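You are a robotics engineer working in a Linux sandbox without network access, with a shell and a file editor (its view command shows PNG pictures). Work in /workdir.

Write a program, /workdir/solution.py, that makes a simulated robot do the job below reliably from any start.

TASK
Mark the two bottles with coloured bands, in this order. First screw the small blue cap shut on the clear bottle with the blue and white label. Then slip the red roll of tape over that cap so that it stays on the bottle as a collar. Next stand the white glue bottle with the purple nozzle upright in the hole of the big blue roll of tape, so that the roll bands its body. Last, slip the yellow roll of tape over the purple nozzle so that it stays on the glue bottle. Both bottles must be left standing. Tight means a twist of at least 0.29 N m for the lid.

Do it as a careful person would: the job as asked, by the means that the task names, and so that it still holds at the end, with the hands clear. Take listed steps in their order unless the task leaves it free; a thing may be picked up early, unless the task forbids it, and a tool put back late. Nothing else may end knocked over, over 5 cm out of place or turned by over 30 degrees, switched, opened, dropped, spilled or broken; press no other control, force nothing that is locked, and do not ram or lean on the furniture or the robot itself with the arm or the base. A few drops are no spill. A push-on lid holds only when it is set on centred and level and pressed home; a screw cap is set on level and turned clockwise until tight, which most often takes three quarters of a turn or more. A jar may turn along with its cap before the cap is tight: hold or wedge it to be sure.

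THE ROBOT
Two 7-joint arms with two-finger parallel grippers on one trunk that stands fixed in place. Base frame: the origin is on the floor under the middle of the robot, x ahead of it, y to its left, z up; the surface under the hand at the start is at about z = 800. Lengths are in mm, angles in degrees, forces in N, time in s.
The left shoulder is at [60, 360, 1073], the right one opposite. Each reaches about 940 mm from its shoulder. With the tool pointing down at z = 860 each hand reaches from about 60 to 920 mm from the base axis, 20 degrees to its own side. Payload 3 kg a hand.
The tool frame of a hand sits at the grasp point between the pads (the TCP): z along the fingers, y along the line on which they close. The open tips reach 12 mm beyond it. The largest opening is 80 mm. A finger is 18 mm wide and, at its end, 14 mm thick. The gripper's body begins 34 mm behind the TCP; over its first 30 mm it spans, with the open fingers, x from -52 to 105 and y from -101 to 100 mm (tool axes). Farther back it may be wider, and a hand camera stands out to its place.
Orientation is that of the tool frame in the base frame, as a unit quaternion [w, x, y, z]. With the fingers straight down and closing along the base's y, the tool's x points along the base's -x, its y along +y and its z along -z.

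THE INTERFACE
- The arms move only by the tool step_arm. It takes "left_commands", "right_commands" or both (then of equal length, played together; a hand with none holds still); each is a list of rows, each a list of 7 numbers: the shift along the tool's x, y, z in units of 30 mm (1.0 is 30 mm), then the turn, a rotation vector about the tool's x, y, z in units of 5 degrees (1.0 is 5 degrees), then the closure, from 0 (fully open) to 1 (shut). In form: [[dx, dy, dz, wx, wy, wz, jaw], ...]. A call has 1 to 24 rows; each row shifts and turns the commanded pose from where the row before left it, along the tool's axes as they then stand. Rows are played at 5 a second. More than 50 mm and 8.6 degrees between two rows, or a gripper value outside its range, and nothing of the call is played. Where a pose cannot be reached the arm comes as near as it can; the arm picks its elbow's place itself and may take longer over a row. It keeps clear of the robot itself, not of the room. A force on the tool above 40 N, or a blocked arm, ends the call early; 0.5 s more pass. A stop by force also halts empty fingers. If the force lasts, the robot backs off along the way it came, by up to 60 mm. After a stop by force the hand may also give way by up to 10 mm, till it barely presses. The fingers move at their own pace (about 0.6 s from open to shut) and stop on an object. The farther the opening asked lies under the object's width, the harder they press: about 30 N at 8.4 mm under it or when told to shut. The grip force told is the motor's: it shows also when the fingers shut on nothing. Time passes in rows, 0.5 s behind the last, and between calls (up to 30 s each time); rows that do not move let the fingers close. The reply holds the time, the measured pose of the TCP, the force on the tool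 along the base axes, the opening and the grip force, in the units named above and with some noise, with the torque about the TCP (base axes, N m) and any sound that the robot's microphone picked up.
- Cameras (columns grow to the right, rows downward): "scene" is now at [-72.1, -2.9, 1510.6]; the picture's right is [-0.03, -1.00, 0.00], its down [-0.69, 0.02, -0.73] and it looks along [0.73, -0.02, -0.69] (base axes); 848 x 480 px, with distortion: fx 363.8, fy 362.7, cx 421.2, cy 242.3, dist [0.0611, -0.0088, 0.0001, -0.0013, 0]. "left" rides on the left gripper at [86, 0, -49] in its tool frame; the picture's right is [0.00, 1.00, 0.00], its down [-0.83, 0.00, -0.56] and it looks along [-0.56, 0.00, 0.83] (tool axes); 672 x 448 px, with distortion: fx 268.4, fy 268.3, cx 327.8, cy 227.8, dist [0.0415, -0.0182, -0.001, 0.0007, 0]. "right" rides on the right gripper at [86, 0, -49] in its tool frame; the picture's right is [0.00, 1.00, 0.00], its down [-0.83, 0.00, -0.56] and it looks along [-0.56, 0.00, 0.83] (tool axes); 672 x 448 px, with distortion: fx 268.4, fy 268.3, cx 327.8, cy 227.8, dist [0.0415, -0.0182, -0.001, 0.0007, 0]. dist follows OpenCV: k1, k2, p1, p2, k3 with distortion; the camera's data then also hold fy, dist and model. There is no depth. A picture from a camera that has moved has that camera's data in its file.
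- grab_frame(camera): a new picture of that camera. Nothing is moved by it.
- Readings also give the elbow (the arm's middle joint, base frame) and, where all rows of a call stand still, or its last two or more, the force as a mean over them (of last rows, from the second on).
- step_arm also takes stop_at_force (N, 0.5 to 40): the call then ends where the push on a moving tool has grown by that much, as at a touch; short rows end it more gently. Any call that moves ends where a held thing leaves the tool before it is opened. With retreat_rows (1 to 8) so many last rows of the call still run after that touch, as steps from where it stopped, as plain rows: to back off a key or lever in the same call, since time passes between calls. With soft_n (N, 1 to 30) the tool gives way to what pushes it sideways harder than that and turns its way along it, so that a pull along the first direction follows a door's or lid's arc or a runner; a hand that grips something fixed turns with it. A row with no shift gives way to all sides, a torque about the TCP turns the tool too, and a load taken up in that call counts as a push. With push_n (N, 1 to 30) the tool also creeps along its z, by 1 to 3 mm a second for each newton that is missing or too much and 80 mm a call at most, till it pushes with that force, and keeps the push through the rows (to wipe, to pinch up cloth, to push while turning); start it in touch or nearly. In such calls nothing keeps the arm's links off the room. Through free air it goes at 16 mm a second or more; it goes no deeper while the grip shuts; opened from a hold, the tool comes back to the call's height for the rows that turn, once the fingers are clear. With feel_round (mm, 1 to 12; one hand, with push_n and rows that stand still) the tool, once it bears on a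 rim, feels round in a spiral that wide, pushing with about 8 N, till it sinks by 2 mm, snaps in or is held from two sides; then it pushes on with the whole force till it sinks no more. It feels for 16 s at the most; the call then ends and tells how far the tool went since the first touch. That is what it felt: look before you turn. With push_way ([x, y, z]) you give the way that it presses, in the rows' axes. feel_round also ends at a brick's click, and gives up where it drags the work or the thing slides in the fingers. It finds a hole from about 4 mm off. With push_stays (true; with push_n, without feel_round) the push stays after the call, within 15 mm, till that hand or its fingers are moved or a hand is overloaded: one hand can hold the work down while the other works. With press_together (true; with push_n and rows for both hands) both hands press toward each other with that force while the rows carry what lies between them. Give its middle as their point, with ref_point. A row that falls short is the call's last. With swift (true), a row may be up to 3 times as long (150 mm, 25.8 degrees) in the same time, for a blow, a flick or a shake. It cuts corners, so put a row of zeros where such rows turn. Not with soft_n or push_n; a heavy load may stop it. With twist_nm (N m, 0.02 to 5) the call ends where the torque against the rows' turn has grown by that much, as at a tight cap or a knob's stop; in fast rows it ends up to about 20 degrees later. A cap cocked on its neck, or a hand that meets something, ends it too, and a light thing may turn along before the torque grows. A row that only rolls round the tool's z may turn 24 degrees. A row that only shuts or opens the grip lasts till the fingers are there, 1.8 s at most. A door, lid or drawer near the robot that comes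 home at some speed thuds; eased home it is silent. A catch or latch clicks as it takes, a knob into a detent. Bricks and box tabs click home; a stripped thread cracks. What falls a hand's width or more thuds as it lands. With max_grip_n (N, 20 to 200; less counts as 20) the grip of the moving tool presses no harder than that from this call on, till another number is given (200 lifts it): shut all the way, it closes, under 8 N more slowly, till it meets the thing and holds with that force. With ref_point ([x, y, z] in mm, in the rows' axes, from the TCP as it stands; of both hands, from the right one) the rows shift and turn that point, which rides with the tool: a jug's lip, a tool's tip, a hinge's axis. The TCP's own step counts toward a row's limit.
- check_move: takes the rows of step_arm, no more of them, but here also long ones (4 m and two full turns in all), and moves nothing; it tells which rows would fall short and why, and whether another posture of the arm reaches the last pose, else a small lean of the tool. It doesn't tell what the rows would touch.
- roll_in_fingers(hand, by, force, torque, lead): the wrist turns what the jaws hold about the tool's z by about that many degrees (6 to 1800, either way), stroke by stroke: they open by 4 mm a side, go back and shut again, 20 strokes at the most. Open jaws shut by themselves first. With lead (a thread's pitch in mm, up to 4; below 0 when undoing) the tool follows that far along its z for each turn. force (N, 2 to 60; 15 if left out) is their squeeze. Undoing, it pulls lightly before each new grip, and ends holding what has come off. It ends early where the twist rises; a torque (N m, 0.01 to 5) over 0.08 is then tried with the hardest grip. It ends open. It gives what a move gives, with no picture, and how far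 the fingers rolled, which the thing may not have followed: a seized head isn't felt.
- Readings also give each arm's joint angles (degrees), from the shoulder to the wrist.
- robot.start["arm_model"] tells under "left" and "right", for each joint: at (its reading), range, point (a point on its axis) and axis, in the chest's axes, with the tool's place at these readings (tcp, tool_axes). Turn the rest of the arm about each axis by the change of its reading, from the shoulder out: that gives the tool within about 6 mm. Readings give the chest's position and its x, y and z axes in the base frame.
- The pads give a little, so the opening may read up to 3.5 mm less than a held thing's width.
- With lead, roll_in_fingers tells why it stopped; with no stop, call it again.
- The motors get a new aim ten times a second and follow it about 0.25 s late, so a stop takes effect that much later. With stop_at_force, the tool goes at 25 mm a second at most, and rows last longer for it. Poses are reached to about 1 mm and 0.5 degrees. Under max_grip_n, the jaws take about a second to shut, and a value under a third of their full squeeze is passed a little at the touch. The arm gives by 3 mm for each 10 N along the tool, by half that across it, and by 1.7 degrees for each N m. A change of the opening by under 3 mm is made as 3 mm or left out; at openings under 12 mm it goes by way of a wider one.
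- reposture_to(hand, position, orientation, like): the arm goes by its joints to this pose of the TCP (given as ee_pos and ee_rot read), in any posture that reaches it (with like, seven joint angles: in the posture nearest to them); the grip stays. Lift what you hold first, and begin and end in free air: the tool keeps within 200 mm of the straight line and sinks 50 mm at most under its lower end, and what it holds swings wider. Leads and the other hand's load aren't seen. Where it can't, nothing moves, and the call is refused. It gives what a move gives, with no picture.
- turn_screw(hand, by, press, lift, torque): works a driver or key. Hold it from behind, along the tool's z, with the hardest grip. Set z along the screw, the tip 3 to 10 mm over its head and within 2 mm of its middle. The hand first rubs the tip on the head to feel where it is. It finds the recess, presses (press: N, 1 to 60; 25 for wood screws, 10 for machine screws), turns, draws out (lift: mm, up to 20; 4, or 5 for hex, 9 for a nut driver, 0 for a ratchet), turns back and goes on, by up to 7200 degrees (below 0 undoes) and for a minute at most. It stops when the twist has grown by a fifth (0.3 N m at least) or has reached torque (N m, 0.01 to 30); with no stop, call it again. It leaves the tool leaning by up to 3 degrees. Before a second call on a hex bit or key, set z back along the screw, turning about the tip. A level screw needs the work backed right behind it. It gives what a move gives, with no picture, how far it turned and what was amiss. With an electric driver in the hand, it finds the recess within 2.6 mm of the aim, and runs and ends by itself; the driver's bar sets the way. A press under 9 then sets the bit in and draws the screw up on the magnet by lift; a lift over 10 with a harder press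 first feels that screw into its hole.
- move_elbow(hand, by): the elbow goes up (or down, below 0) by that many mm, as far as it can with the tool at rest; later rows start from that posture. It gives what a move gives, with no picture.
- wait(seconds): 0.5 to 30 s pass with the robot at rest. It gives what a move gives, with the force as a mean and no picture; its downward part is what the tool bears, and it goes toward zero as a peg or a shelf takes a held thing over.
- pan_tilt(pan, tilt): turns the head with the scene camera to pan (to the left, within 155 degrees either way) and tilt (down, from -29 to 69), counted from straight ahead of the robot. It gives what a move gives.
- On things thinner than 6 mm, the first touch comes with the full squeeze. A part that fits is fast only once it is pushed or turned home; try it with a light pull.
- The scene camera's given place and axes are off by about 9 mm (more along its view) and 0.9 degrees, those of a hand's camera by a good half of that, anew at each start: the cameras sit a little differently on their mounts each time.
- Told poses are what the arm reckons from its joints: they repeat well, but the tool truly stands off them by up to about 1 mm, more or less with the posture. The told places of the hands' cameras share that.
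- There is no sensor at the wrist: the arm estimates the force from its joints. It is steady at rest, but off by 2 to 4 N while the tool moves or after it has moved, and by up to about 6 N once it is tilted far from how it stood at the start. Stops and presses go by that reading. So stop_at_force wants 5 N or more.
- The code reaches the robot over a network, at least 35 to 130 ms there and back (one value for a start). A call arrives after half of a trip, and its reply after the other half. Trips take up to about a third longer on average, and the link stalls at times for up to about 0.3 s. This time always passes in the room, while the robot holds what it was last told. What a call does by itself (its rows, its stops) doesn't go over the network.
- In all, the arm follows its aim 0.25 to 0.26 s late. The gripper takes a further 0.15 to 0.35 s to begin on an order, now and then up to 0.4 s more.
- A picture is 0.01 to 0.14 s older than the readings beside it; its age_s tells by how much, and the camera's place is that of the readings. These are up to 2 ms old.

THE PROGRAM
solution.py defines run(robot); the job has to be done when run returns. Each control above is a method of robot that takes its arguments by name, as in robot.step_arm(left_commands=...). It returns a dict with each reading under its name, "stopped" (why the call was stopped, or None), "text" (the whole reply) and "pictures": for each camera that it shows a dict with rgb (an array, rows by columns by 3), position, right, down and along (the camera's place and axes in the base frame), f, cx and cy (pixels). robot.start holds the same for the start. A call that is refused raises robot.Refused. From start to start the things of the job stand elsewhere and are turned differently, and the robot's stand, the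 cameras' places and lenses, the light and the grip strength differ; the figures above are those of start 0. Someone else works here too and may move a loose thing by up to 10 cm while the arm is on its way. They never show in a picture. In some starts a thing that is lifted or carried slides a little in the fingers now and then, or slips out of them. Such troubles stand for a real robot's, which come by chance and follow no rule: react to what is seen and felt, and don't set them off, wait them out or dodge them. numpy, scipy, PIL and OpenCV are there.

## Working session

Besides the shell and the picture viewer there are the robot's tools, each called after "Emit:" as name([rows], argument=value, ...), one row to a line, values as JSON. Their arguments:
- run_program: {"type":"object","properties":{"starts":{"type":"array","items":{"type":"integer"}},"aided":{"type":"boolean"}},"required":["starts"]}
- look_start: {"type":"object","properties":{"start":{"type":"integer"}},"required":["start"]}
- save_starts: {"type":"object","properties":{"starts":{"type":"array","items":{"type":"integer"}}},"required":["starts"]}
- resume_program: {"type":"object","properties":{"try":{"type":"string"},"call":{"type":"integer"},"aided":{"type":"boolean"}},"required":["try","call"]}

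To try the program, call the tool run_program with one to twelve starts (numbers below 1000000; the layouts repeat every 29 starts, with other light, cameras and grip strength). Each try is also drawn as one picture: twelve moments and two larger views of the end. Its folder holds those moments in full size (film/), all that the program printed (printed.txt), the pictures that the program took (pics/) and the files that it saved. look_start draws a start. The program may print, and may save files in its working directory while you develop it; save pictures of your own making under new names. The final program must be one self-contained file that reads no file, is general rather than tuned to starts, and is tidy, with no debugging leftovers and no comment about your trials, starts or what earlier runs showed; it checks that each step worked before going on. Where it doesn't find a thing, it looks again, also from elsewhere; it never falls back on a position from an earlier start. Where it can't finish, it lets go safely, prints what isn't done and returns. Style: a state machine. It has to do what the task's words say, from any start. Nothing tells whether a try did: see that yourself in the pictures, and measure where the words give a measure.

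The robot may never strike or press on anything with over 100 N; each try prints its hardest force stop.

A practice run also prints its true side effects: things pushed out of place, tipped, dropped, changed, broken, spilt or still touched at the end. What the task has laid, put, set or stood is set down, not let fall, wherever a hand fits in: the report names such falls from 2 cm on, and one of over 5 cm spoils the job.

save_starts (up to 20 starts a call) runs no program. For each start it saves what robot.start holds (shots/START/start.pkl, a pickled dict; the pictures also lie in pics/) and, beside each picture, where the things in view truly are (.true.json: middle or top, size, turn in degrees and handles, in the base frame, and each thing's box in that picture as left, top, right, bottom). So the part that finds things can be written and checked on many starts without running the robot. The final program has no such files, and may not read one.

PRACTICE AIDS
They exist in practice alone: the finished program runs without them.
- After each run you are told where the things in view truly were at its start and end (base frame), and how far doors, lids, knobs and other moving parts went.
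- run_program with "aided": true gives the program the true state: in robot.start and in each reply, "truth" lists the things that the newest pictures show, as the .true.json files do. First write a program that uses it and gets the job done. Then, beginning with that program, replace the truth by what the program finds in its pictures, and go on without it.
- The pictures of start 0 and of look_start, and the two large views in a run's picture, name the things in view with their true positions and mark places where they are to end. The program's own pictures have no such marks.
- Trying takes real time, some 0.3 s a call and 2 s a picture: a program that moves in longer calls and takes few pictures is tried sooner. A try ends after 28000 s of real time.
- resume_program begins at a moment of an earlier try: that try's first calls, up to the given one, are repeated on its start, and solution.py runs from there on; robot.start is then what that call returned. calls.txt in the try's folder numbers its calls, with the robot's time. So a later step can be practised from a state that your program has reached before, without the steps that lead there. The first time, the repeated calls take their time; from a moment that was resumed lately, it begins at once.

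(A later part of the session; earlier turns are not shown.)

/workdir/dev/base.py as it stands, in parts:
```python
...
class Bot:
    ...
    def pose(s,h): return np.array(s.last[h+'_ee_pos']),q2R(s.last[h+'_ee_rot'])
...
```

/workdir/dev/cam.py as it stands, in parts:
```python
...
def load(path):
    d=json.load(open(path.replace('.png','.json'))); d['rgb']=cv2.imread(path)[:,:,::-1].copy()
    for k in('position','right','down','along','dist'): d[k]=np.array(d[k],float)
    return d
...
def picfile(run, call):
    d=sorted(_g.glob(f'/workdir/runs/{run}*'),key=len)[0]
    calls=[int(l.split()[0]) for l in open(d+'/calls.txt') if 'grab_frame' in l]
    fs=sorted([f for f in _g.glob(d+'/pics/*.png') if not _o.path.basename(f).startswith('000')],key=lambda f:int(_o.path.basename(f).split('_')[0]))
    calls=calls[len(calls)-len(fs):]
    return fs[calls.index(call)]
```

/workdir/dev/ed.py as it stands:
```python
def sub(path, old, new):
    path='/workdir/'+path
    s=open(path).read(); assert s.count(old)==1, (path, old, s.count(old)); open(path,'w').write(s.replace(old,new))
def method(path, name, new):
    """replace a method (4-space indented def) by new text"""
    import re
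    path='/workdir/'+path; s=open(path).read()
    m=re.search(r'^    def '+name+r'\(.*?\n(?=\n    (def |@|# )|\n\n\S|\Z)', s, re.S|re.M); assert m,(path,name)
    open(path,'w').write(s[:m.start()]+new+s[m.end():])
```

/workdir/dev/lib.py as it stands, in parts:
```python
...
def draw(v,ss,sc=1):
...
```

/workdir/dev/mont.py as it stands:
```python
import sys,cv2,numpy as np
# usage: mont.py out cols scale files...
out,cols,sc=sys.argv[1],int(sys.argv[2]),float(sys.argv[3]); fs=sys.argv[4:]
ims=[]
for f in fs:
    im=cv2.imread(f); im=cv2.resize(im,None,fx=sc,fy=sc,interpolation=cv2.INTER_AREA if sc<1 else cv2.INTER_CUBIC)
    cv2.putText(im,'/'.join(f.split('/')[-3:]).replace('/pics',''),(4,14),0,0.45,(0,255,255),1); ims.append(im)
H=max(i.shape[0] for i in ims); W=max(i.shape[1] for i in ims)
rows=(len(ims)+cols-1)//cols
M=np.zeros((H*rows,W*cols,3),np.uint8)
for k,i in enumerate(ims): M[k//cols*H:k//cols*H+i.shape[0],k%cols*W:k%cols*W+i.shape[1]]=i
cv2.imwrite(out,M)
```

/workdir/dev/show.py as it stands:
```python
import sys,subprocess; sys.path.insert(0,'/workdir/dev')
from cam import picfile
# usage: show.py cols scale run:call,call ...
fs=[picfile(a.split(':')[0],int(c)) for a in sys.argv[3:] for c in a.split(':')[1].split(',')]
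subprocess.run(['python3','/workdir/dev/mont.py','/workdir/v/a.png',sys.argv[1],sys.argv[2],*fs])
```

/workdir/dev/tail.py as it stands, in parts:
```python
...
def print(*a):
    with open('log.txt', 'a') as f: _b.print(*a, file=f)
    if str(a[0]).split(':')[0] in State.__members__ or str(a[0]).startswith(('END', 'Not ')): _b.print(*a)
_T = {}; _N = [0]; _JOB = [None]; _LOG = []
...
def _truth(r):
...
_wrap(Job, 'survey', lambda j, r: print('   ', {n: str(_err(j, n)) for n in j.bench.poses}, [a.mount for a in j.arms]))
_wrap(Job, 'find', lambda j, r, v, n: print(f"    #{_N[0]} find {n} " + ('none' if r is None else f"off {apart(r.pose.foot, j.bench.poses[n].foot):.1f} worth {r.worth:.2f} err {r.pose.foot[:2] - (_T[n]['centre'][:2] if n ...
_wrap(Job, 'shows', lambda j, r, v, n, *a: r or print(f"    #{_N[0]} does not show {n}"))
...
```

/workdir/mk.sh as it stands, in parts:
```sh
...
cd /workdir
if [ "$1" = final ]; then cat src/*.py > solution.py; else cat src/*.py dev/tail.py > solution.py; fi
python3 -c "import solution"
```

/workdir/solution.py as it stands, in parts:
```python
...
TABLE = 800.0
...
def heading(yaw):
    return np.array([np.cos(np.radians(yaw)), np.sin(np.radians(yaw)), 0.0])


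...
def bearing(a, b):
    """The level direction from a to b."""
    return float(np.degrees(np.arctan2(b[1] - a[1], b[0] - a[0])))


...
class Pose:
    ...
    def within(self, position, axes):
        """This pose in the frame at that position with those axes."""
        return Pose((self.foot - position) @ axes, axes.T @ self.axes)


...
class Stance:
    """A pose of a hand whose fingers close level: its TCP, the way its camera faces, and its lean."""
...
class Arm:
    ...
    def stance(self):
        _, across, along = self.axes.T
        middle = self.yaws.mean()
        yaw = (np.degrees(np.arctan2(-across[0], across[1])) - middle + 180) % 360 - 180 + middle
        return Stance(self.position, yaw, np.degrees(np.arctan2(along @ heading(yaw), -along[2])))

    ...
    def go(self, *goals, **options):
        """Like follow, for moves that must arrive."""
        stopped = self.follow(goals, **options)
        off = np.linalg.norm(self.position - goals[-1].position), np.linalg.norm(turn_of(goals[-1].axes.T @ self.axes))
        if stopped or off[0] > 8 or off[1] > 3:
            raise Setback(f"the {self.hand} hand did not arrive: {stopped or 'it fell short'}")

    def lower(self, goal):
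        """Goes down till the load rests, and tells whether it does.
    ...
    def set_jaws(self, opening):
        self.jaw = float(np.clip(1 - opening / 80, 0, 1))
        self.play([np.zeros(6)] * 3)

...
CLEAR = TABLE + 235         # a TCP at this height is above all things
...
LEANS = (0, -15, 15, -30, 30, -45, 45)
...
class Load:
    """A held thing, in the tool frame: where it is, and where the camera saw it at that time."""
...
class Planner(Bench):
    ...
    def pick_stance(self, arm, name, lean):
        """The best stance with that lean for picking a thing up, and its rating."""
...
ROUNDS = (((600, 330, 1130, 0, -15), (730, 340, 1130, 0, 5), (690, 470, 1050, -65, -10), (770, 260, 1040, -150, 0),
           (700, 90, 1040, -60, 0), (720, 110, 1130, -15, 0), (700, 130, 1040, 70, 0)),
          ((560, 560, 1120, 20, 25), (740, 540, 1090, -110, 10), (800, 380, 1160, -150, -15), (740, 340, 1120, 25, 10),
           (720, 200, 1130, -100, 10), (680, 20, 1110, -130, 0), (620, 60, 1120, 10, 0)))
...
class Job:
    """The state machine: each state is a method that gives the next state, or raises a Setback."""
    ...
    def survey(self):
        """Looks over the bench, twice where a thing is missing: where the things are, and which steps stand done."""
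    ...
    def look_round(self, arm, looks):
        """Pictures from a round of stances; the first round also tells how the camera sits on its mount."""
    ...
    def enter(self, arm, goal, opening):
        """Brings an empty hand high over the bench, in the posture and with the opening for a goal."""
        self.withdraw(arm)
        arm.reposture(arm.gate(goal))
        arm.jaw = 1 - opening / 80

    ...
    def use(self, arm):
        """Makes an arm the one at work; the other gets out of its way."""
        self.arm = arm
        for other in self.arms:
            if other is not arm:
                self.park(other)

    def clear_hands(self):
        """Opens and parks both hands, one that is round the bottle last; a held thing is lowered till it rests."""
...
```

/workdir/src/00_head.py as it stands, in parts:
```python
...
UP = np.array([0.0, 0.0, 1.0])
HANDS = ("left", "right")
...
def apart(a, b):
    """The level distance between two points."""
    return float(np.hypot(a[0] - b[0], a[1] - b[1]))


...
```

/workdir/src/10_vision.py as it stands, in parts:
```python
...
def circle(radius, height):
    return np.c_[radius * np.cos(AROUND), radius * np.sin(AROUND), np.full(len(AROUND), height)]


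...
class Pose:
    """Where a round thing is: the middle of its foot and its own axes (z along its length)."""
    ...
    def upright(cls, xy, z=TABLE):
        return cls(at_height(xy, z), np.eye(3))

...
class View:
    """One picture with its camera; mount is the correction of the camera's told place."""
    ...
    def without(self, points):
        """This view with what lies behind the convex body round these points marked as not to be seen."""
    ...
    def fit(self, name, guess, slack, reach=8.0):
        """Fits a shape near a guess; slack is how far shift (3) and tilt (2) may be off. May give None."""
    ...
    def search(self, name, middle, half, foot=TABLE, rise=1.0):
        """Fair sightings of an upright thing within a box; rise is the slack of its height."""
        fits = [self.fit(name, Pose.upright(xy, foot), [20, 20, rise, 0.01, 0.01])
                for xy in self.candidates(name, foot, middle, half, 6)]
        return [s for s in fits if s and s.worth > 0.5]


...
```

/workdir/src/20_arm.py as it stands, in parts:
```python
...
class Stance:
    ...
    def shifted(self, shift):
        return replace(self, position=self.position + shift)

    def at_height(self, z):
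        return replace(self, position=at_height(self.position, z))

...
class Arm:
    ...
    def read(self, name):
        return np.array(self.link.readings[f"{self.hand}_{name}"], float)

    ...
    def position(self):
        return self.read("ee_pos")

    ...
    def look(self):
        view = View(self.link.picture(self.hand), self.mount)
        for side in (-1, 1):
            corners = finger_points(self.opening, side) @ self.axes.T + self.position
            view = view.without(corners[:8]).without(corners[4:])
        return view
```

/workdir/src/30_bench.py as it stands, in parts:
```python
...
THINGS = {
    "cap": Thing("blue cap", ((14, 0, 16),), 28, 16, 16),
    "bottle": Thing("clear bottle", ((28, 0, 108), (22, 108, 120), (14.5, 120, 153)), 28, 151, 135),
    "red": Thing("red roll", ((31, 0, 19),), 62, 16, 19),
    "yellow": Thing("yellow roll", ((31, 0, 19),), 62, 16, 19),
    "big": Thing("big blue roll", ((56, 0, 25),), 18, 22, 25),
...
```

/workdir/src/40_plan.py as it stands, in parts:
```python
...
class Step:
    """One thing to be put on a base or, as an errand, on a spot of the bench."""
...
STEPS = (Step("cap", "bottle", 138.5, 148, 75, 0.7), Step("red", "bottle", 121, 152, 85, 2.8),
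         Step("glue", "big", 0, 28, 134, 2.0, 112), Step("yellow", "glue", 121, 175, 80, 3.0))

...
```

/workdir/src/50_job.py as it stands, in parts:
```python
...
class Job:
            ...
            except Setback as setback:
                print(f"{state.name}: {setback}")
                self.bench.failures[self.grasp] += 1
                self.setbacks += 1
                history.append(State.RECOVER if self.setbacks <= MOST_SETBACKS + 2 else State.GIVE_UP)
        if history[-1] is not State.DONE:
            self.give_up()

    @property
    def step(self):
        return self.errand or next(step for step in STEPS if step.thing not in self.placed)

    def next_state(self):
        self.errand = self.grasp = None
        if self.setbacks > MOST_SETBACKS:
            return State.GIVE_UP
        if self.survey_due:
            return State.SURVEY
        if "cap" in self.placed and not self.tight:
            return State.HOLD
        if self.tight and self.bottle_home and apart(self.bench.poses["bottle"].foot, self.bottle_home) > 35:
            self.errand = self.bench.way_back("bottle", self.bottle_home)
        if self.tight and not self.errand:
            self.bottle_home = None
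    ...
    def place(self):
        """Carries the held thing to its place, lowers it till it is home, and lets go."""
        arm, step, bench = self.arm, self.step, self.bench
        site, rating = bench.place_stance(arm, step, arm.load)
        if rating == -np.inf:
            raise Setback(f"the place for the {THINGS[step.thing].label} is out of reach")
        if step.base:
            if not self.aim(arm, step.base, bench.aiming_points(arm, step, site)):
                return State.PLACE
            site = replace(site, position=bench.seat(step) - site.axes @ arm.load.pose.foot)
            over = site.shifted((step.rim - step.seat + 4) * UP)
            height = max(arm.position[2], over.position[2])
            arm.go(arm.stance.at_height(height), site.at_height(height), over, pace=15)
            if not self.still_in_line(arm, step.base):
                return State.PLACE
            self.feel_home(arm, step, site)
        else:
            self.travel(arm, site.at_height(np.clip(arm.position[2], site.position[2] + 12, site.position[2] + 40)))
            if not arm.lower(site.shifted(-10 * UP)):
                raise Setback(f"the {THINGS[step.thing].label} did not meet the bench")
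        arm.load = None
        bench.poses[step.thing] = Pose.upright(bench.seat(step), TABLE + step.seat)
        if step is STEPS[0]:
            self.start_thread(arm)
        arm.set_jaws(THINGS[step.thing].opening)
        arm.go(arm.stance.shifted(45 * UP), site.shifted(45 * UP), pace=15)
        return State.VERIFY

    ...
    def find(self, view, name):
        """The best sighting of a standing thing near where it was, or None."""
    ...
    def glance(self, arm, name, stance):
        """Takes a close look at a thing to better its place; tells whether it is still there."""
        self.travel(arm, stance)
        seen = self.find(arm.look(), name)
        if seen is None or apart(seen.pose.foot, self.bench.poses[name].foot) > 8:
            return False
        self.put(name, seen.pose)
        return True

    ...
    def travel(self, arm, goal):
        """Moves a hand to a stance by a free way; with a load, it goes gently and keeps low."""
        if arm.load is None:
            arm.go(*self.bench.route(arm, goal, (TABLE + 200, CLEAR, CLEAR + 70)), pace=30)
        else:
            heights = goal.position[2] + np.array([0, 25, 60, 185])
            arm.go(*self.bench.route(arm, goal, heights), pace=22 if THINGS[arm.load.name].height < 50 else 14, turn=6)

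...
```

```bash
cd /workdir && grep -H -B3 -A3 "glue bottle has slipped\|HELD glue.* -[0-9][0-9]\.[0-9 ]*\]" runs/0{18,19,20,21,22,23,24}_start*/log.txt | cut -c6-160 | head -60
```

```text
018_start8/log.txt-    #155 held glue seen-guess [-2.  -0.1 -2.9] tilt 1.5 grip 0.1 w 56.5
018_start8/log.txt-    #157 held glue seen-guess [-0.6 -0.3  0.1] tilt 1.9 grip 37.1 w 29.2
018_start8/log.txt-#157 t=279 PLACE
018_start8/log.txt:      #158 HELD glue true-believed [-15.4 -29.4 -12.3] tilt 3 w 0.0
018_start8/log.txt-      #158 stop at [873.0, -153.1, 959.6] stopped in row 6 (right hand): the held thing left the tool; the commanded pose is now the mea
018_start8/log.txt-PLACE: the right hand did not arrive: stopped in row 6 (right hand): the held thing left the tool; the commanded pose is now the measure
018_start8/log.txt-#158 t=281 RECOVER
```

```bash
cd /workdir && grep -n "glue" runs/019_start34/log.txt | cut -c1-170 | sed -n 2,30p; grep -H "glue" runs/0{1,2}*_start*/log.txt | grep -i "slip\|HELD glue.*-[0-9][0-9]\." | cut -c6-150 | head -20
```

```text
4:    {'bottle': '[-0.  -1.9]', 'glue': '[ 0.8 -0.8]', 'big': '[ 0.8 -0.9]', 'cap': '[-0.  -1.8]', 'red': '[ 0.1 -1.3]', 'yellow': '[ 1.2 -1.1]'} [array([-2.2,  3.7,  8.7
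56:    plan glue None ('right', '([ 641.8 -233.8  947. ] yaw 45 lean 0)')
57:    #156 find glue off 1.0 worth 0.92 err [-0.1 -1.1]
58:    #158 find glue off 0.3 worth 0.93 err [-0.3 -1.3]
59:    #164 held glue seen-guess [-0.5 -0.2 -0.7] tilt 0.4 grip 0.0 w 55.8
60:    #166 held glue seen-guess [ 0.7  0.1 -0.7] tilt 0.7 grip 33.7 w 29.1
62:      #167 HELD glue true-believed [0.8 0.7 0.1] tilt 0 w 29.1
63:    #168 held glue seen-guess [0.3 0.4 0.5] tilt 0.7 grip 34.4 w 29.1
65:    #170 held glue seen-guess [-0.  -0.1  0.7] tilt 1.3 grip 33.3 w 29.1
69:      #175 TRUE glue [755. -60. 892.] -> [754. -61. 887.] tilt 0
81:    #197 find glue off 3.2 worth 0.88 err [ 2.1 -0.9]
83:    #199 find glue off 0.7 worth 0.57 err [ 1.9 -1.6]
93:      #214 TRUE glue [754. -61. 887.] -> [ 791. -128.  846.] tilt 90
102:    placed {'red', 'glue', 'cap'} missing glue
104:    placed {'red', 'glue', 'cap'} missing glue
105:SURVEY: the glue bottle is not to be seen
109:    placed {'red', 'glue', 'cap'} missing glue
111:    placed {'red', 'glue', 'cap'} missing glue
112:SURVEY: the glue bottle is not to be seen
116:    placed {'red', 'glue', 'cap'} missing glue
118:    placed {'red', 'glue', 'cap'} missing glue
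119:SURVEY: the glue bottle is not to be seen
123:    placed {'red', 'glue', 'cap'} missing glue
125:    placed {'red', 'glue', 'cap'} missing glue
126:SURVEY: the glue bottle is not to be seen
130:    placed {'red', 'glue', 'cap'} missing glue
132:    placed {'red', 'glue', 'cap'} missing glue
133:SURVEY: the glue bottle is not to be seen
137:    placed {'red', 'glue', 'cap'} missing glue
015_start1/log.txt:      #132 HELD glue true-believed [ -8.1 -14.1 -45.2] tilt 0 w 0.0
017_start1/log.txt:      #257 HELD glue true-believed [ -0.6  12.8 -46.1] tilt 0 w 0.0
017_start8/log.txt:      #251 HELD glue true-believed [  6.9   6.5 -21.4] tilt 0 w 11.5
017_start8/log.txt:      #253 HELD glue true-believed [  8.    8.9 -19.4] tilt 0 w 11.2
017_start8/log.txt:      #254 HELD glue true-believed [  9.5  11.  -17.8] tilt 0 w 10.8
017_start8/log.txt:      #256 HELD glue true-believed [ 11.    9.9 -17.7] tilt 0 w 10.4
017_start8/log.txt:      #257 HELD glue true-believed [ 57.7 104.5 -57.5] tilt 90 w 0.0
018_start8/log.txt:      #158 HELD glue true-believed [-15.4 -29.4 -12.3] tilt 3 w 0.0
```

```bash
cd /workdir && grep -n -B9 -A3 "not in sight\|not before" runs/024_start42/log.txt runs/024_start35/log.txt | cut -c6-170 | head -90
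```

```text
024_start42/log.txt-34-      #73 TRUE cap [853.  63. 946.] -> [739.   0. 959.] tilt 0
024_start42/log.txt-35-      #74 TRUE cap [739.   0. 959.] -> [740.   0. 946.] tilt 0
024_start42/log.txt-36-      #74 stop at [741.1, -0.3, 951.5] 
024_start42/log.txt-37-      #75 stop at [740.4, -0.4, 951.5] 
024_start42/log.txt-38-    #75 LOWER bottle pushes 2 ends 0.1 force [-2.7  0.2  0.8]
024_start42/log.txt-39-#77 t=135 VERIFY
024_start42/log.txt-40-#79 t=137 HOLD
024_start42/log.txt-41-    plan ('left', '([740.   0. 893.] yaw -75 lean 75)', '([740.   0. 951.] yaw 135 lean 0)', 60)
024_start42/log.txt-42-    #84 find bottle off 152.8 worth 0.76 err [  59.3 -139.9]
024_start42/log.txt:43:HOLD: the clear bottle is not before the fingers
024_start42/log.txt-44-#84 t=148 RECOVER
024_start42/log.txt-45-#87 t=156 SURVEY
024_start42/log.txt-46-    found {'cap': (4, 0.48), 'capped': (8, 7.15), 'red': (10, 8.35), 'yellow': (5, 4.69), 'glue': (9, 5.71), 'big': (11, 9.14)}
024_start42/log.txt-47-    placed {'cap'} missing None
024_start42/log.txt-48-    {'bottle': '[0.1 0.4]', 'glue': '[-1. -0.]', 'big': '[-0.4  0.5]', 'red': '[ 0.1 -0.1]', 'yellow': '[-0.5  0. ]'} [array([ 1.5,  3.9, -1.7
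024_start42/log.txt-49-#117 t=199 HOLD
024_start42/log.txt-50-    plan ('left', '([740.1  -0.6 893. ] yaw -90 lean 75)', '([740.1  -0.6 951. ] yaw 120 lean 0)', 60)
024_start42/log.txt-51-    #123 find bottle off 142.0 worth 0.76 err [  -1.  -141.6]
024_start42/log.txt:52:HOLD: the clear bottle is not before the fingers
024_start42/log.txt-53-#123 t=219 RECOVER
024_start42/log.txt-54-#126 t=228 SURVEY
024_start42/log.txt-55-    found {'cap': (3, 0.37), 'capped': (8, 6.62), 'red': (10, 8.39), 'yellow': (5, 4.48), 'glue': (9, 5.64), 'big': (12, 9.06)}

024_start42/log.txt-84-    plan red None ('left', '([829.2 239.  816. ] yaw -45 lean 30)')
024_start42/log.txt-85-    #245 find red off 0.6 worth 0.98 err [ 0.8 -0.2]
024_start42/log.txt-86-    #247 find red off 0.7 worth 0.96 err [0.3 0.4]
024_start42/log.txt-87-    #253 held red seen-guess [0.5 0.1 0.4] tilt 0.1 grip 0.0 w 79.8
024_start42/log.txt-88-    #255 held red seen-guess [ 0.3  0.4 -0.1] tilt 0.2 grip 35.9 w 60.9
024_start42/log.txt-89-#255 t=444 PLACE
024_start42/log.txt-90-      #256 HELD red true-believed [ 0.3 -0.7 -0. ] tilt 0 w 60.9
024_start42/log.txt-91-    #257 held red seen-guess [ 0.   0.2 -0.6] tilt 0.4 grip 35.5 w 60.9
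024_start42/log.txt-92-    #257 find bottle none
024_start42/log.txt:93:PLACE: the clear bottle is not in sight
024_start42/log.txt-94-#257 t=449 RECOVER
024_start42/log.txt-95-#258 t=451 PLACE
024_start42/log.txt-96-      #260 stop at [830.8, 239.5, 815.8] 

024_start35/log.txt-17-      #51 stop at [655.9, 139.6, 954.8] 
024_start35/log.txt-18-      #52 stop at [655.9, 139.5, 954.8] 
024_start35/log.txt-19-    #52 LOWER cap pushes 2 ends 0.1 force [ 2.3 -0.2  3. ]
024_start35/log.txt-20-    threaded to ([656.5 138.4 953.8] yaw -135 lean -16)
024_start35/log.txt-21-      #55 OFF [-0.7  0.8 -4.5] [ 0.1 -0.   0.3] [  9.5  28.3  15.4  89.  -12.9  78.4 -16.9]
024_start35/log.txt-22-#55 t=102 VERIFY
024_start35/log.txt-23-#57 t=103 HOLD
024_start35/log.txt-24-    plan ('left', '([655.7 139.2 893. ] yaw -60 lean 75)', '([655.7 139.2 951. ] yaw 150 lean 0)', 60)
024_start35/log.txt-25-    #62 find bottle off 147.9 worth 0.60 err [ 104.3 -104.4]
024_start35/log.txt:26:HOLD: the clear bottle is not before the fingers
024_start35/log.txt-27-#62 t=113 RECOVER
024_start35/log.txt-28-#65 t=122 SURVEY
024_start35/log.txt-29-    found {'cap': (4, 0.87), 'capped': (7, 4.97), 'red': (9, 8.72), 'yellow': (7, 5.68), 'glue': (9, 5.8), 'big': (14, 10.74)}
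```

```bash
cd /workdir && python3 dev/show.py 2 1.2 024_start42:84,257,123 024_start35:62; sed -n 96,125p runs/024_start42/log.txt | cut -c1-150
```

```text
      #260 stop at [830.8, 239.5, 815.8] 
      #261 stop at [829.6, 239.8, 816.0] 
    #261 LOWER red pushes 2 ends 0.2 force [-3.4  0.1 -0.3]
#263 t=465 VERIFY
#265 t=468 SURVEY
    found {'cap': (4, 0.45), 'capped': (7, 3.25), 'red': (10, 8.53), 'yellow': (5, 4.54), 'glue': (9, 5.7), 'big': (10, 7.98)}
    placed {'cap'} missing None
    {'bottle': '[-0.8  0. ]', 'glue': '[-0.8  0.2]', 'big': '[-0.1  0.4]', 'red': '[0.1 0.3]', 'yellow': '[-0.6  0. ]'} [array([ 1.5,  3.9, -1.7,  0.7
#295 t=511 FETCH
    plan red None ('left', '([830.1 239.3 816. ] yaw -150 lean -30)')
    #300 find red off 0.4 worth 1.00 err [0.4 0.5]
    #302 find red off 0.3 worth 1.00 err [0.7 0.4]
    #308 held red seen-guess [-0.3  0.1  1.1] tilt 0.1 grip 0.2 w 79.8
    #310 held red seen-guess [-0.1  0.6 -0.1] tilt 0.2 grip 36.6 w 60.6
#310 t=539 PLACE
      #311 HELD red true-believed [-0.2 -0.1  0.3] tilt 0 w 60.6
    #312 held red seen-guess [0.2 0.  0.1] tilt 0.3 grip 35.8 w 60.6
    #312 find bottle off 0.7 worth 0.78 err [-0.1 -0.2]
    #314 held red seen-guess [ 0.1 -0.   0.2] tilt 0.5 grip 35.2 w 60.6
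    #314 find bottle none
      #316 stop at [853.4, 63.1, 937.4] 
      #317 stop at [853.5, 63.1, 937.5] 
    #317 LOWER red pushes 2 ends 0.1 force [-2.1  0.5  1.9]
#319 t=557 VERIFY
#321 t=559 FETCH
    plan glue None ('right', '([ 727.2 -267.8  947. ] yaw 45 lean 45)')
    #326 find glue off 2.1 worth 0.80 err [-2.4 -1.1]
    #328 find glue off 0.2 worth 0.67 err [-2.4 -1.4]
    #334 held glue seen-guess [-2.2  0.2 -2. ] tilt 1.4 grip 0.1 w 55.5
    #336 held glue seen-guess [-0.5 -0.1 -0.6] tilt 1.7 grip 36.0 w 28.8
```

View /workdir/v/a.png

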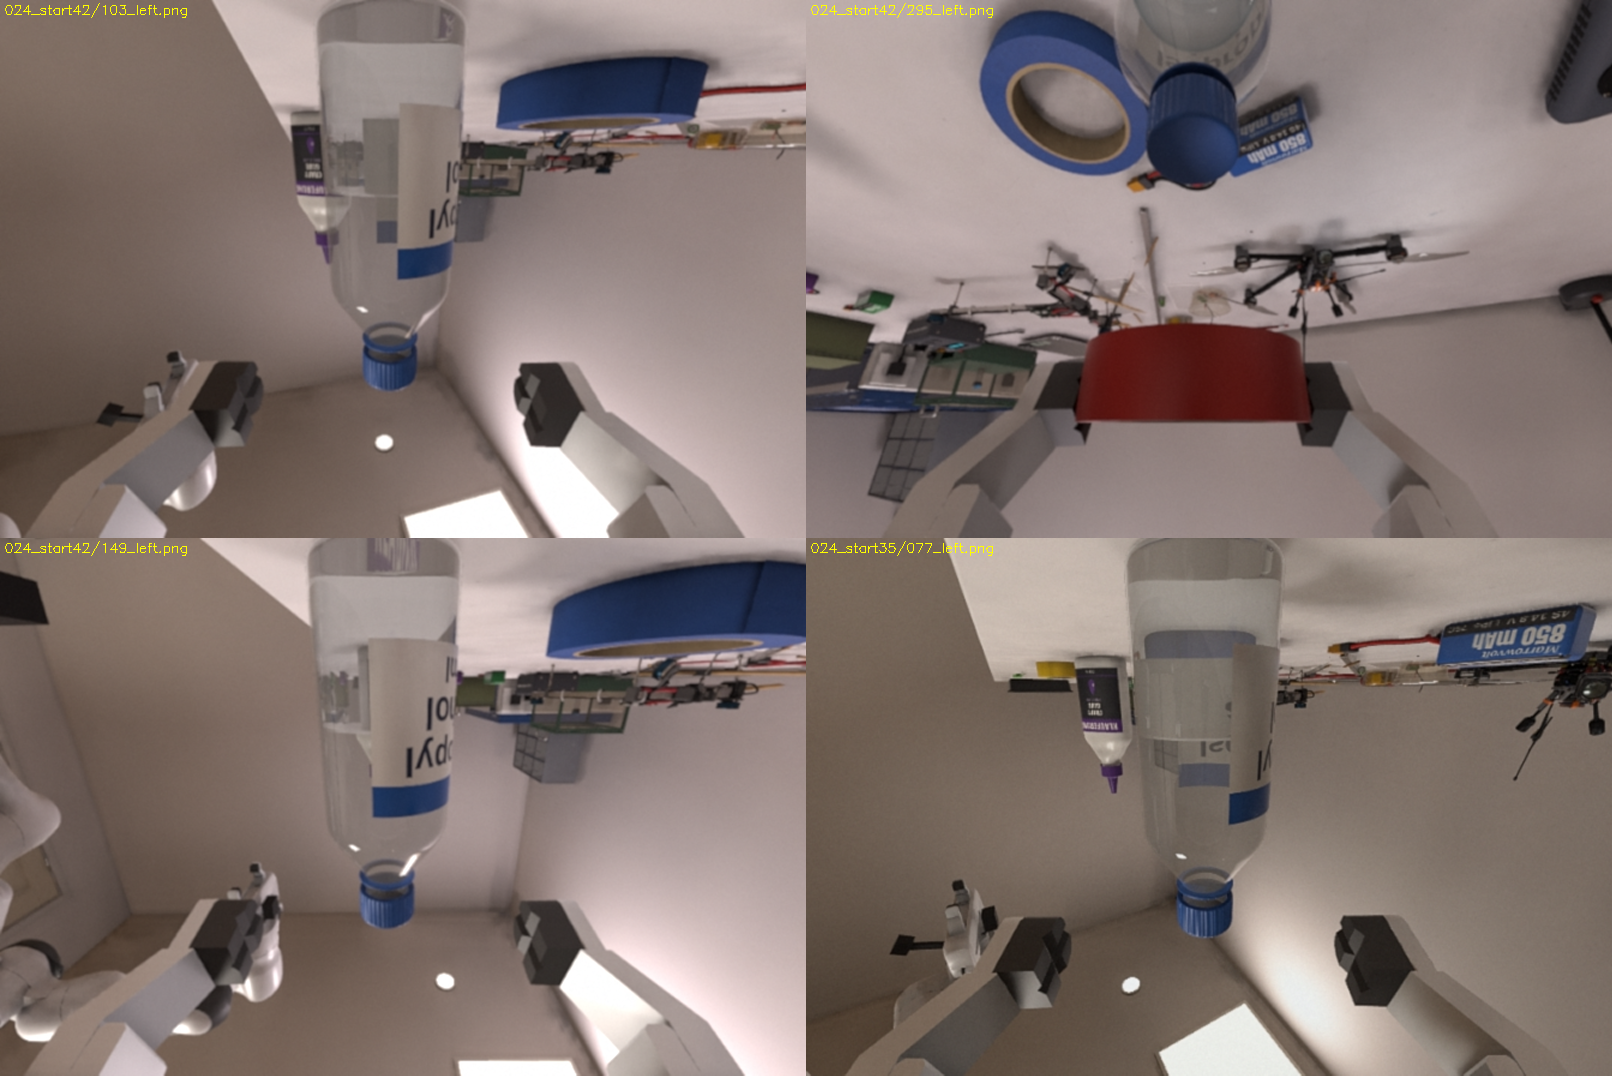

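```bash
cd /workdir && cat dev/cam.py && cat > dev/t13.py <<'E'
exec(open('dev/lib.py').read())
from cam import picfile
import re
ims=[]
for d in sorted(glob.glob('runs/024_start*')):
    L=open(d+'/log.txt').read(); run=d[5:]
    m=re.search(r"\[array\(\[(.*?)\]\), array\(\[(.*?)\]\)\]",L); mounts={h:np.array([float(x) for x in m.group(i+1).split(',')]) for i,h in enumerate(HANDS)}
    for m in re.finditer(r"plan \('(\w+)', '\(\[(.*?)\].*lean 75.*\n +#(\d+) find bottle (.*)",L):
        xy=[float(x) for x in m.group(2).split()][:2]
        v=View(load(picfile(run,int(m.group(3)))),mounts[m.group(1)])
        out=[]
        for sl in ([20,20,.01,.01,.01],[3,3,2,.01,.01]):
            s=v.fit('capped',Pose.upright(xy),sl); out.append(s and f'{s.quality:.2f} {s.pose.foot-[*xy,800]}')
        print(run,m.group(4)[:22],out)
        if len(ims)<6 and s:
            im=draw(v,[s],4); c=(s.found.mean(0)*4).astype(int); ims.append(im[c[1]-200:c[1]+200,c[0]-200:c[0]+200])
cv2.imwrite('v/a.png',np.hstack(ims[:4]))
E
python3 dev/t13.py
```

```text
import numpy as np, cv2, json
def load(path):
    d=json.load(open(path.replace('.png','.json'))); d['rgb']=cv2.imread(path)[:,:,::-1].copy()
    for k in('position','right','down','along','dist'): d[k]=np.array(d[k],float)
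    return d
def proj(d,P):
    P=np.atleast_2d(P)-d['position']; x=P@d['right'];y=P@d['down'];z=P@d['along']
    x=x/z;y=y/z;k1,k2,p1,p2,k3=d['dist'];r=x*x+y*y;g=1+k1*r+k2*r*r+k3*r**3
    return np.c_[d['f']*(x*g+2*p1*x*y+p2*(r+2*x*x))+d['cx'],d['fy']*(y*g+p1*(r+2*y*y)+2*p2*x*y)+d['cy']]
def rect(d,o,u,v,ur,vr,s):
    U,V=np.meshgrid(np.arange(*ur,1/s),np.arange(*vr,1/s))
    P=np.array(o,float)+U.reshape(-1,1)*np.array(u)+V.reshape(-1,1)*np.array(v)
    uv=proj(d,P).astype(np.float32).reshape(*U.shape,2)
    return cv2.remap(d['rgb'],uv[...,0],uv[...,1],cv2.INTER_CUBIC)
def grid(im,ur,vr,s,st=10):
    im=im.copy()
    for u in range(int(np.ceil(ur[0]/st)*st),ur[1],st):
        im[::3,int((u-ur[0])*s)]=(0,255,0); cv2.putText(im,str(u),(int((u-ur[0])*s)+2,12),0,.4,(255,255,0))
    for v in range(int(np.ceil(vr[0]/st)*st),vr[1],st):
        im[int((v-vr[0])*s),::3]=(0,255,0); cv2.putText(im,str(v),(0,int((v-vr[0])*s)-2),0,.4,(255,255,0))
    return im
import glob as _g, os as _o
def picfile(run, call):
    d=sorted(_g.glob(f'/workdir/runs/{run}*'),key=len)[0]
    calls=[int(l.split()[0]) for l in open(d+'/calls.txt') if 'grab_frame' in l]
    fs=sorted([f for f in _g.glob(d+'/pics/*.png') if not _o.path.basename(f).startswith('000')],key=lambda f:int(_o.path.basename(f).split('_')[0]))
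    calls=calls[len(calls)-len(fs):]
    return fs[calls.index(call)]
024_start29 off 1.5 worth 0.62 err ['0.62 [-0.4  1.2  0. ]', '0.64 [-0.1  0.2  1. ]']
024_start32 off 3.1 worth 0.59 err ['0.58 [-1.3  3.   0. ]', '0.61 [-0.9  1.1  1.7]']
024_start34 off 3.2 worth 0.62 err ['0.64 [-0.5  3.1  0. ]', '0.69 [0.2 1.  2. ]']
024_start35 off 147.9 worth 0.60 e ['0.51 [-0.5  0.8  0. ]', '0.59 [ 0.6 -0.3  1.3]']
024_start35 off 3.1 worth 0.58 err ['0.59 [-1.1  2.8  0. ]', '0.63 [-0.6  1.1  1.5]']
024_start37 off 3.8 worth 0.83 err ['0.84 [ 1.  -3.5  0. ]', '0.75 [ 1.  -2.2  1.2]']
024_start39 off 2.0 worth 0.64 err ['0.64 [0.2 2.  0. ]', '0.67 [-0.2  0.4  1.4]']
024_start40 off 1.9 worth 0.74 err ['0.75 [-1.4 -0.9  0. ]', '0.73 [-1.  -0.3  0.7]']
024_start41 off 3.0 worth 0.69 err ['0.69 [-2.5 -1.8  0. ]', '0.68 [-2.4 -2.   0.2]']
024_start42 off 152.8 worth 0.76 e ['0.54 [-0.4  1.6  0. ]', '0.56 [-0.1  0.2  1.2]']
024_start42 off 142.0 worth 0.76 e ['0.55 [0.  2.2 0. ]', '0.54 [0.1 0.6 1.4]']
024_start42 off 2.9 worth 0.57 err ['0.57 [1.  2.7 0. ]', '0.57 [0.4 1.  1.5]']
024_start44 off 7.0 worth 0.60 err ['0.60 [-6.3  2.5  0. ]', '0.62 [-6.   0.8  1.6]']
024_start45 off 1.5 worth 0.64 err ['0.64 [0.3 1.4 0. ]', '0.67 [0.7 0.2 1.2]']
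024_start46 off 2.3 worth 0.56 err ['0.56 [-1.4  1.8  0. ]', '0.57 [-0.9  0.3  1.5]']
```

```bash
cd /workdir && cat dev/t11.py; sed -n 95,104p runs/019_start34/log.txt | cut -c1-250; grep -c . runs/019_start34/calls.txt; cat runs/024_start32/printed.txt | tail -5
```

```text
# later surveys of recorded runs: rivals; and held views
import os; os.environ['OMP_NUM_THREADS']='1'; os.environ['OPENBLAS_NUM_THREADS']='1'
exec(open('dev/lib.py').read())
import re
from cam import picfile
cv2.setNumThreads(1)
tc=np.array([[0,1,0],[-0.83,0,-0.56],[-0.56,0,0.83]]); tc/=np.linalg.norm(tc,axis=1)[:,None]
def mk(f,mount,op=80):
    p=load(f); v=View(p,mount); cam=np.array([p['right'],p['down'],p['along']]); axes=cam.T@tc; pos=p['position']-axes@CAMERA
    for side in (-1,1):
        c=finger_points(op,side)@axes.T+pos; v=v.without(c[:8]).without(c[4:])
    return v
def surveys(run):
    L=open(f'runs/{run}/log.txt').read(); calls=[int(l.split()[0]) for l in open(f'runs/{run}/calls.txt') if 'grab_frame' in l]
    return [[picfile(run+'',c) for c in [c for c in calls if c>int(m)][:12]] for m in re.findall(r'#(\d+) t=\d+ SURVEY',L)]
def one(a):
    run,ks=a; S=surveys(run); v=[mk(f,np.zeros(6)) for f in S[0]]; m=[calibrate(v[:6]),calibrate(v[6:])]; out=''
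    for k in ks:
        views=[mk(f,m[i//6]) for i,f in enumerate(S[k])]
        G={n:agreeing([s for v in views for s in v.search(n,*WORK_AREA,rise=.01)],8) for n in SHAPES}
        out+=f'{run} {k} '+' '.join(f'{n}:{len(g)}/{support(g):.1f}' for n,g in G.items())+'\n'
    return out
if __name__=='__main__':
    import multiprocessing as mp
    with mp.Pool(2) as P:
        for o in P.map(one,[('018_start18',[1,-1]),('018_start13',[1,2,-1]),('017_start1',[1,2,-1]),('018_start17',[-1]),('018_start10',[-1]),('018_start11',[-1]),('018_start16',[-1]),('018_start12',[-1])]): print(o,end='')
      #214 HELD yellow true-believed [-0.3  1.3  0.4] tilt 1 w 61.0
      #215 HELD yellow true-believed [ 10.4  31.6 -78.9] tilt 0 w 51.0
      #215 stop at [771.8, -345.9, 894.8] stopped in row 9 (right hand): the held thing left the tool; the commanded pose is now the measured one
PLACE: the right hand did not arrive: stopped in row 9 (right hand): the held thing left the tool; the commanded pose is now the measured one
#215 t=378 RECOVER
#218 t=385 SURVEY
    found {'cap': (3, 0.67), 'capped': (6, 0.97), 'collared': (7, 4.49), 'yellow': (9, 7.65)}
    placed {'red', 'glue', 'cap'} missing glue
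    found {'cap': (4, 0.95), 'capped': (13, 1.91), 'collared': (16, 9.55), 'yellow': (17, 15.58)}
    placed {'red', 'glue', 'cap'} missing glue
785
FETCH: the clear bottle is not in sight
FETCH: no headway is made
FETCH: the clear bottle is not in sight
Not done: putting the red roll in its place, putting the glue bottle in its place, putting the yellow roll in its place
END 11 1048.5 622 {'cap'} True
```

```bash
cd /workdir && cp -r src /tmp/src_024 && python3 - <<'E'
import sys; sys.path.insert(0,'dev')
from ed import *
sub('src/30_bench.py','''    @property
    def points(self):
        return np.vstack([circle(r, z)''','''    @property
    def lift(self):
        """How high it is carried, so that the fingers don't drag it over if it slips down."""
        return self.height - self.grip + 20

    @property
    def points(self):
        return np.vstack([circle(r, z)''')
sub('src/40_plan.py','Step("glue", "big", 0, 28, 134, 2.0, 112)','Step("glue", "big", 0, 28, 168, 2.0, 112)')
sub('src/50_job.py','''            self.travel(arm, site.at_height(np.clip(arm.position[2], site.position[2] + 12, site.position[2] + 40)))
''','''            self.travel(arm, site.shifted(THINGS[step.thing].lift * UP))
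''')
method('src/50_job.py','find','''    def find(self, view, name, within=130, least=0.5):
        """The best sighting of a standing thing near where it was, or None."""
        poses, shape = self.bench.poses, self.shape(name)
        known = poses[name]
        if name == "big" and not (self.arm.load and self.arm.load.name == "glue"):
            view = view.without(poses["glue"].points(THINGS["glue"].points))
        found = view.search(shape, known.foot, (within, within), known.foot[2], 0.01)
        found += [s for s in [view.fit(shape, known, [20, 20, 0.01, 0.01, 0.01])] if s and s.worth > least]
        return max(found, key=lambda s: s.worth - 0.2 * (apart(s.pose.foot, known.foot) > 15), default=None)
''')
sub('src/50_job.py','seen = self.find(arm.look(), name)\n        if seen is None or apart(seen.pose.foot, self.bench.poses[name].foot) > 8:','seen = self.find(arm.look(), name, 0, 0.35)\n        if seen is None or apart(seen.pose.foot, self.bench.poses[name].foot) > 10:')
sub('dev/tail.py',"lambda j, r, v, n: print(f\"    #{_N[0]} find","lambda j, r, v, n, *a: print(f\"    #{_N[0]} find")
E
./mk.sh; grep -n "t=" runs/024_start32/log.txt | head -12
```

```text
1:#0 t=0 SURVEY
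5:#31 t=49 FETCH
11:#46 t=81 PLACE
15:#48 t=85 PLACE
26:#58 t=104 VERIFY
27:#60 t=106 HOLD
30:#60 t=106 FETCH
36:#73 t=122 PLACE
43:#78 t=133 VERIFY
44:#80 t=134 HOLD
47:#89 t=151 TURN
55:#147 t=248 FETCH
```

```bash
cd /workdir && cat > dev/scen_lib.py <<'E'

# ======== scenario helpers (development only) ========
import json as _json
def s_pick(job, name, lean=None, hand=None, yaw=None):
    b = job.bench
    opts = [(b.pick_stance(a, name, l), a) for a in job.arms for l in ([lean] if lean is not None else LEANS) if hand in (None, a.hand)]
    (site, _), arm = max(opts, key=lambda o: o[0][1] - 0.6 * abs(o[0][0].lean))
    if yaw is not None: site = replace(site, yaw=yaw)
    job.use(arm); job.enter(arm, site, THINGS[name].opening); job.travel(arm, site.shifted(50 * UP)); arm.go(site, pace=8)
    arm.set_jaws(0); arm.load = Load(name, b.poses[name].within(arm.position, arm.axes), site.yaw); return arm, site
def s_release(job, arm):
    arm.load = None; arm.set_jaws(80); arm.go(arm.stance.at_height(CLEAR + 20), pace=20)
def s_drop(job, name, point, lean=0, dlean=0):
    arm, site = s_pick(job, name, lean)
    goal = replace(site, position=np.array(point, float), lean=site.lean + dlean)
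    arm.go(site.at_height(CLEAR), goal.at_height(CLEAR), pace=25); arm.go(goal, pace=10); s_release(job, arm)
    job.bench.poses[name] = Pose.upright(point)
def s_knock(job, name, way, hand, far=85):
    arm = job.arms[HANDS.index(hand)]; foot = job.bench.poses[name].foot
    yaw = min(arm.yaws, key=lambda y: abs(y - bearing(arm.model.shoulder, foot) + arm.side * 30) + 5 * min((y - way) % 90, (way - y) % 90))
    a = Stance(at_height(foot - 45 * heading(way), TABLE + 147), yaw)
    job.use(arm); job.enter(arm, a, 0); arm.go(a.at_height(CLEAR), a, pace=25); arm.go(a.shifted((far + 20) * heading(way)), pace=8)
    arm.go(arm.stance.at_height(CLEAR + 20), pace=20)
def s_rounds(job):
    n = _N[0]
    for arm in job.arms: job.look_round(arm, ROUNDS[0])
    print('ROUND', n, _json.dumps({k: dict(t, centre=t['centre'].tolist()) for k, t in _T.items()}))
def s_job(robot):
    job = _JOB[0] = Job(robot); _truth(robot.start); job.survey(); return job
E
cat > dev/scen.py <<'E'
def run(robot):
    job = s_job(robot); b = job.bench
    arm, site = s_pick(job, 'bottle', 0, 'left', -15)
    goal = Stance(np.array([799.3, 99.7, 951]), -105, 0)
    arm.go(site.shifted(22 * UP), goal.shifted(22 * UP), pace=14); arm.lower(goal.shifted(-10 * UP)); s_release(job, arm)
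    b.poses['bottle'] = Pose.upright(goal.position)
    s_drop(job, 'yellow', b.poses['big'].foot + [-25, -62, 50])
    s_drop(job, 'red', b.poses['red'].foot + [-40, 40, 33], 45, -90)
    s_knock(job, 'glue', 120, 'right')
    s_rounds(job); job.clear_hands()
E
cat src/*.py dev/tail.py dev/scen_lib.py dev/scen.py > solution.py; python3 -c "import solution"
```

```text
(no output)
```

Emit:
resume_program(try="024_start32", call=147, aided=true)

```text
start 32: the program crashed; ended at 330 s after 37 calls; force stops 0; side effects: alcohol was pushed out of place; picture: runs/025_start32/film.png
truly, at the start (base frame, mm): alcohol bottle middle [799.0, 101.0, 874.0], turned -144.0 degrees; insulating tape middle [771.0, 198.0, 809.0], turned -161.0 degrees; glue bottle middle [688.0, -45.0, 887.0], turned 20.0 degrees; masking tape middle [829.0, -186.0, 812.0], turned -5.0 degrees; insulating tape middle [712.0, -440.0, 809.0], turned 69.0 degrees; lid middle [670.0, 150.0, 808.0], turned -90.0 degrees; arming switch middle [879.0, 270.0, 840.0], slid to 0.0 (shut 0.0, open 10.0); beeper switch middle [879.0, 360.0, 840.0], slid to 0.0 (shut 0.0, open 10.0); pitch stick middle [923.0, 267.0, 851.0], turned to 0.0 degrees (shut -26.0, open 26.0)
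truly, at the end (base frame, mm): alcohol bottle middle [644.0, 45.0, 874.0], turned -153.0 degrees; insulating tape middle [771.0, 198.0, 809.0], turned -161.0 degrees; glue bottle middle [688.0, -45.0, 887.0], turned 20.0 degrees; masking tape middle [829.0, -186.0, 812.0], turned -5.0 degrees; insulating tape middle [712.0, -440.0, 809.0], turned 69.0 degrees; lid middle [644.0, 45.0, 943.0], turned -13.0 degrees; flight battery middle [885.0, 50.0, 814.0], turned -90.0 degrees; red lead of the blue battery middle [896.0, -26.0, 804.0]; black lead of the blue battery middle [906.0, -25.0, 803.0]; blue battery plug middle [885.0, -79.0, 804.0], turned 0.0 degrees; arming switch middle [879.0, 270.0, 840.0], slid to 0.0 (shut 0.0, open 10.0); pitch stick middle [923.0, 267.0, 851.0], turned to 0.0 degrees (shut -26.0, open 26.0); radio transmitter middle [919.0, 310.0, 818.0], turned -90.0 degrees; radio power switch middle [927.0, 315.0, 840.0], slid to 0.0 (shut 0.0, open 10.0); beeper switch middle [879.0, 360.0, 840.0], slid to 0.0 (shut 0.0, open 10.0); throttle stick middle [914.0, 353.0, 849.0], turned to -26.0 degrees (shut -26.0, open 26.0)
truly, parts that move: arming switch slides from 0 (shut) to 10 (open) mm: 0 at the start, 0 to 0 on the way, 0 at the end; beeper switch slides from 0 (shut) to 10 (open) mm: 0 at the start, 0 to 0 on the way, 0 at the end; pitch stick turns from -26 (shut) to 26 (open) degrees: 0 at the start, 0 to 0 on the way, 0 at the end; throttle stick turns from -26 (shut) to 26 (open) degrees: -26 at the start, -26 to -26 on the way, -26 at the end; radio power switch slides from 0 (shut) to 10 (open) mm: 0 at the start, 0 to 0 on the way, 0 at the end; board holder thumbscrew turns from 0 (shut) to 300 (open) degrees: 300 at the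 start, 300 to 300 on the way, 300 at the end; tail tricopter motor turns from 0 (shut) to 360 (open) degrees: -0 at the start, -0 to -0 on the way, -0 at the end; right tricopter motor turns from 0 (shut) to 360 (open) degrees: -0 at the start, -0 to -0 on the way, -0 at the end
Traceback (most recent call last):
  File "solution.py", line 1599, in run
    arm.go(site.shifted(22 * UP), goal.shifted(22 * UP), pace=14); arm.lower(goal.shifted(-10 * UP)); s_release(job, arm)
    ~~~~~~^^^^^^^^^^^^^^^^^^^^^^^^^^^^^^^^^^^^^^^^^^^^^^^^^^^^^^^
  File "solution.py", line 594, in go
    raise Setback(f"the {self.hand} hand did not arrive: {stopped or 'it fell short'}")
<run_path>.Setback: the left hand did not arrive: stopped in row 6 (left hand): the held thing left the tool; the commanded pose is now the measured one
```

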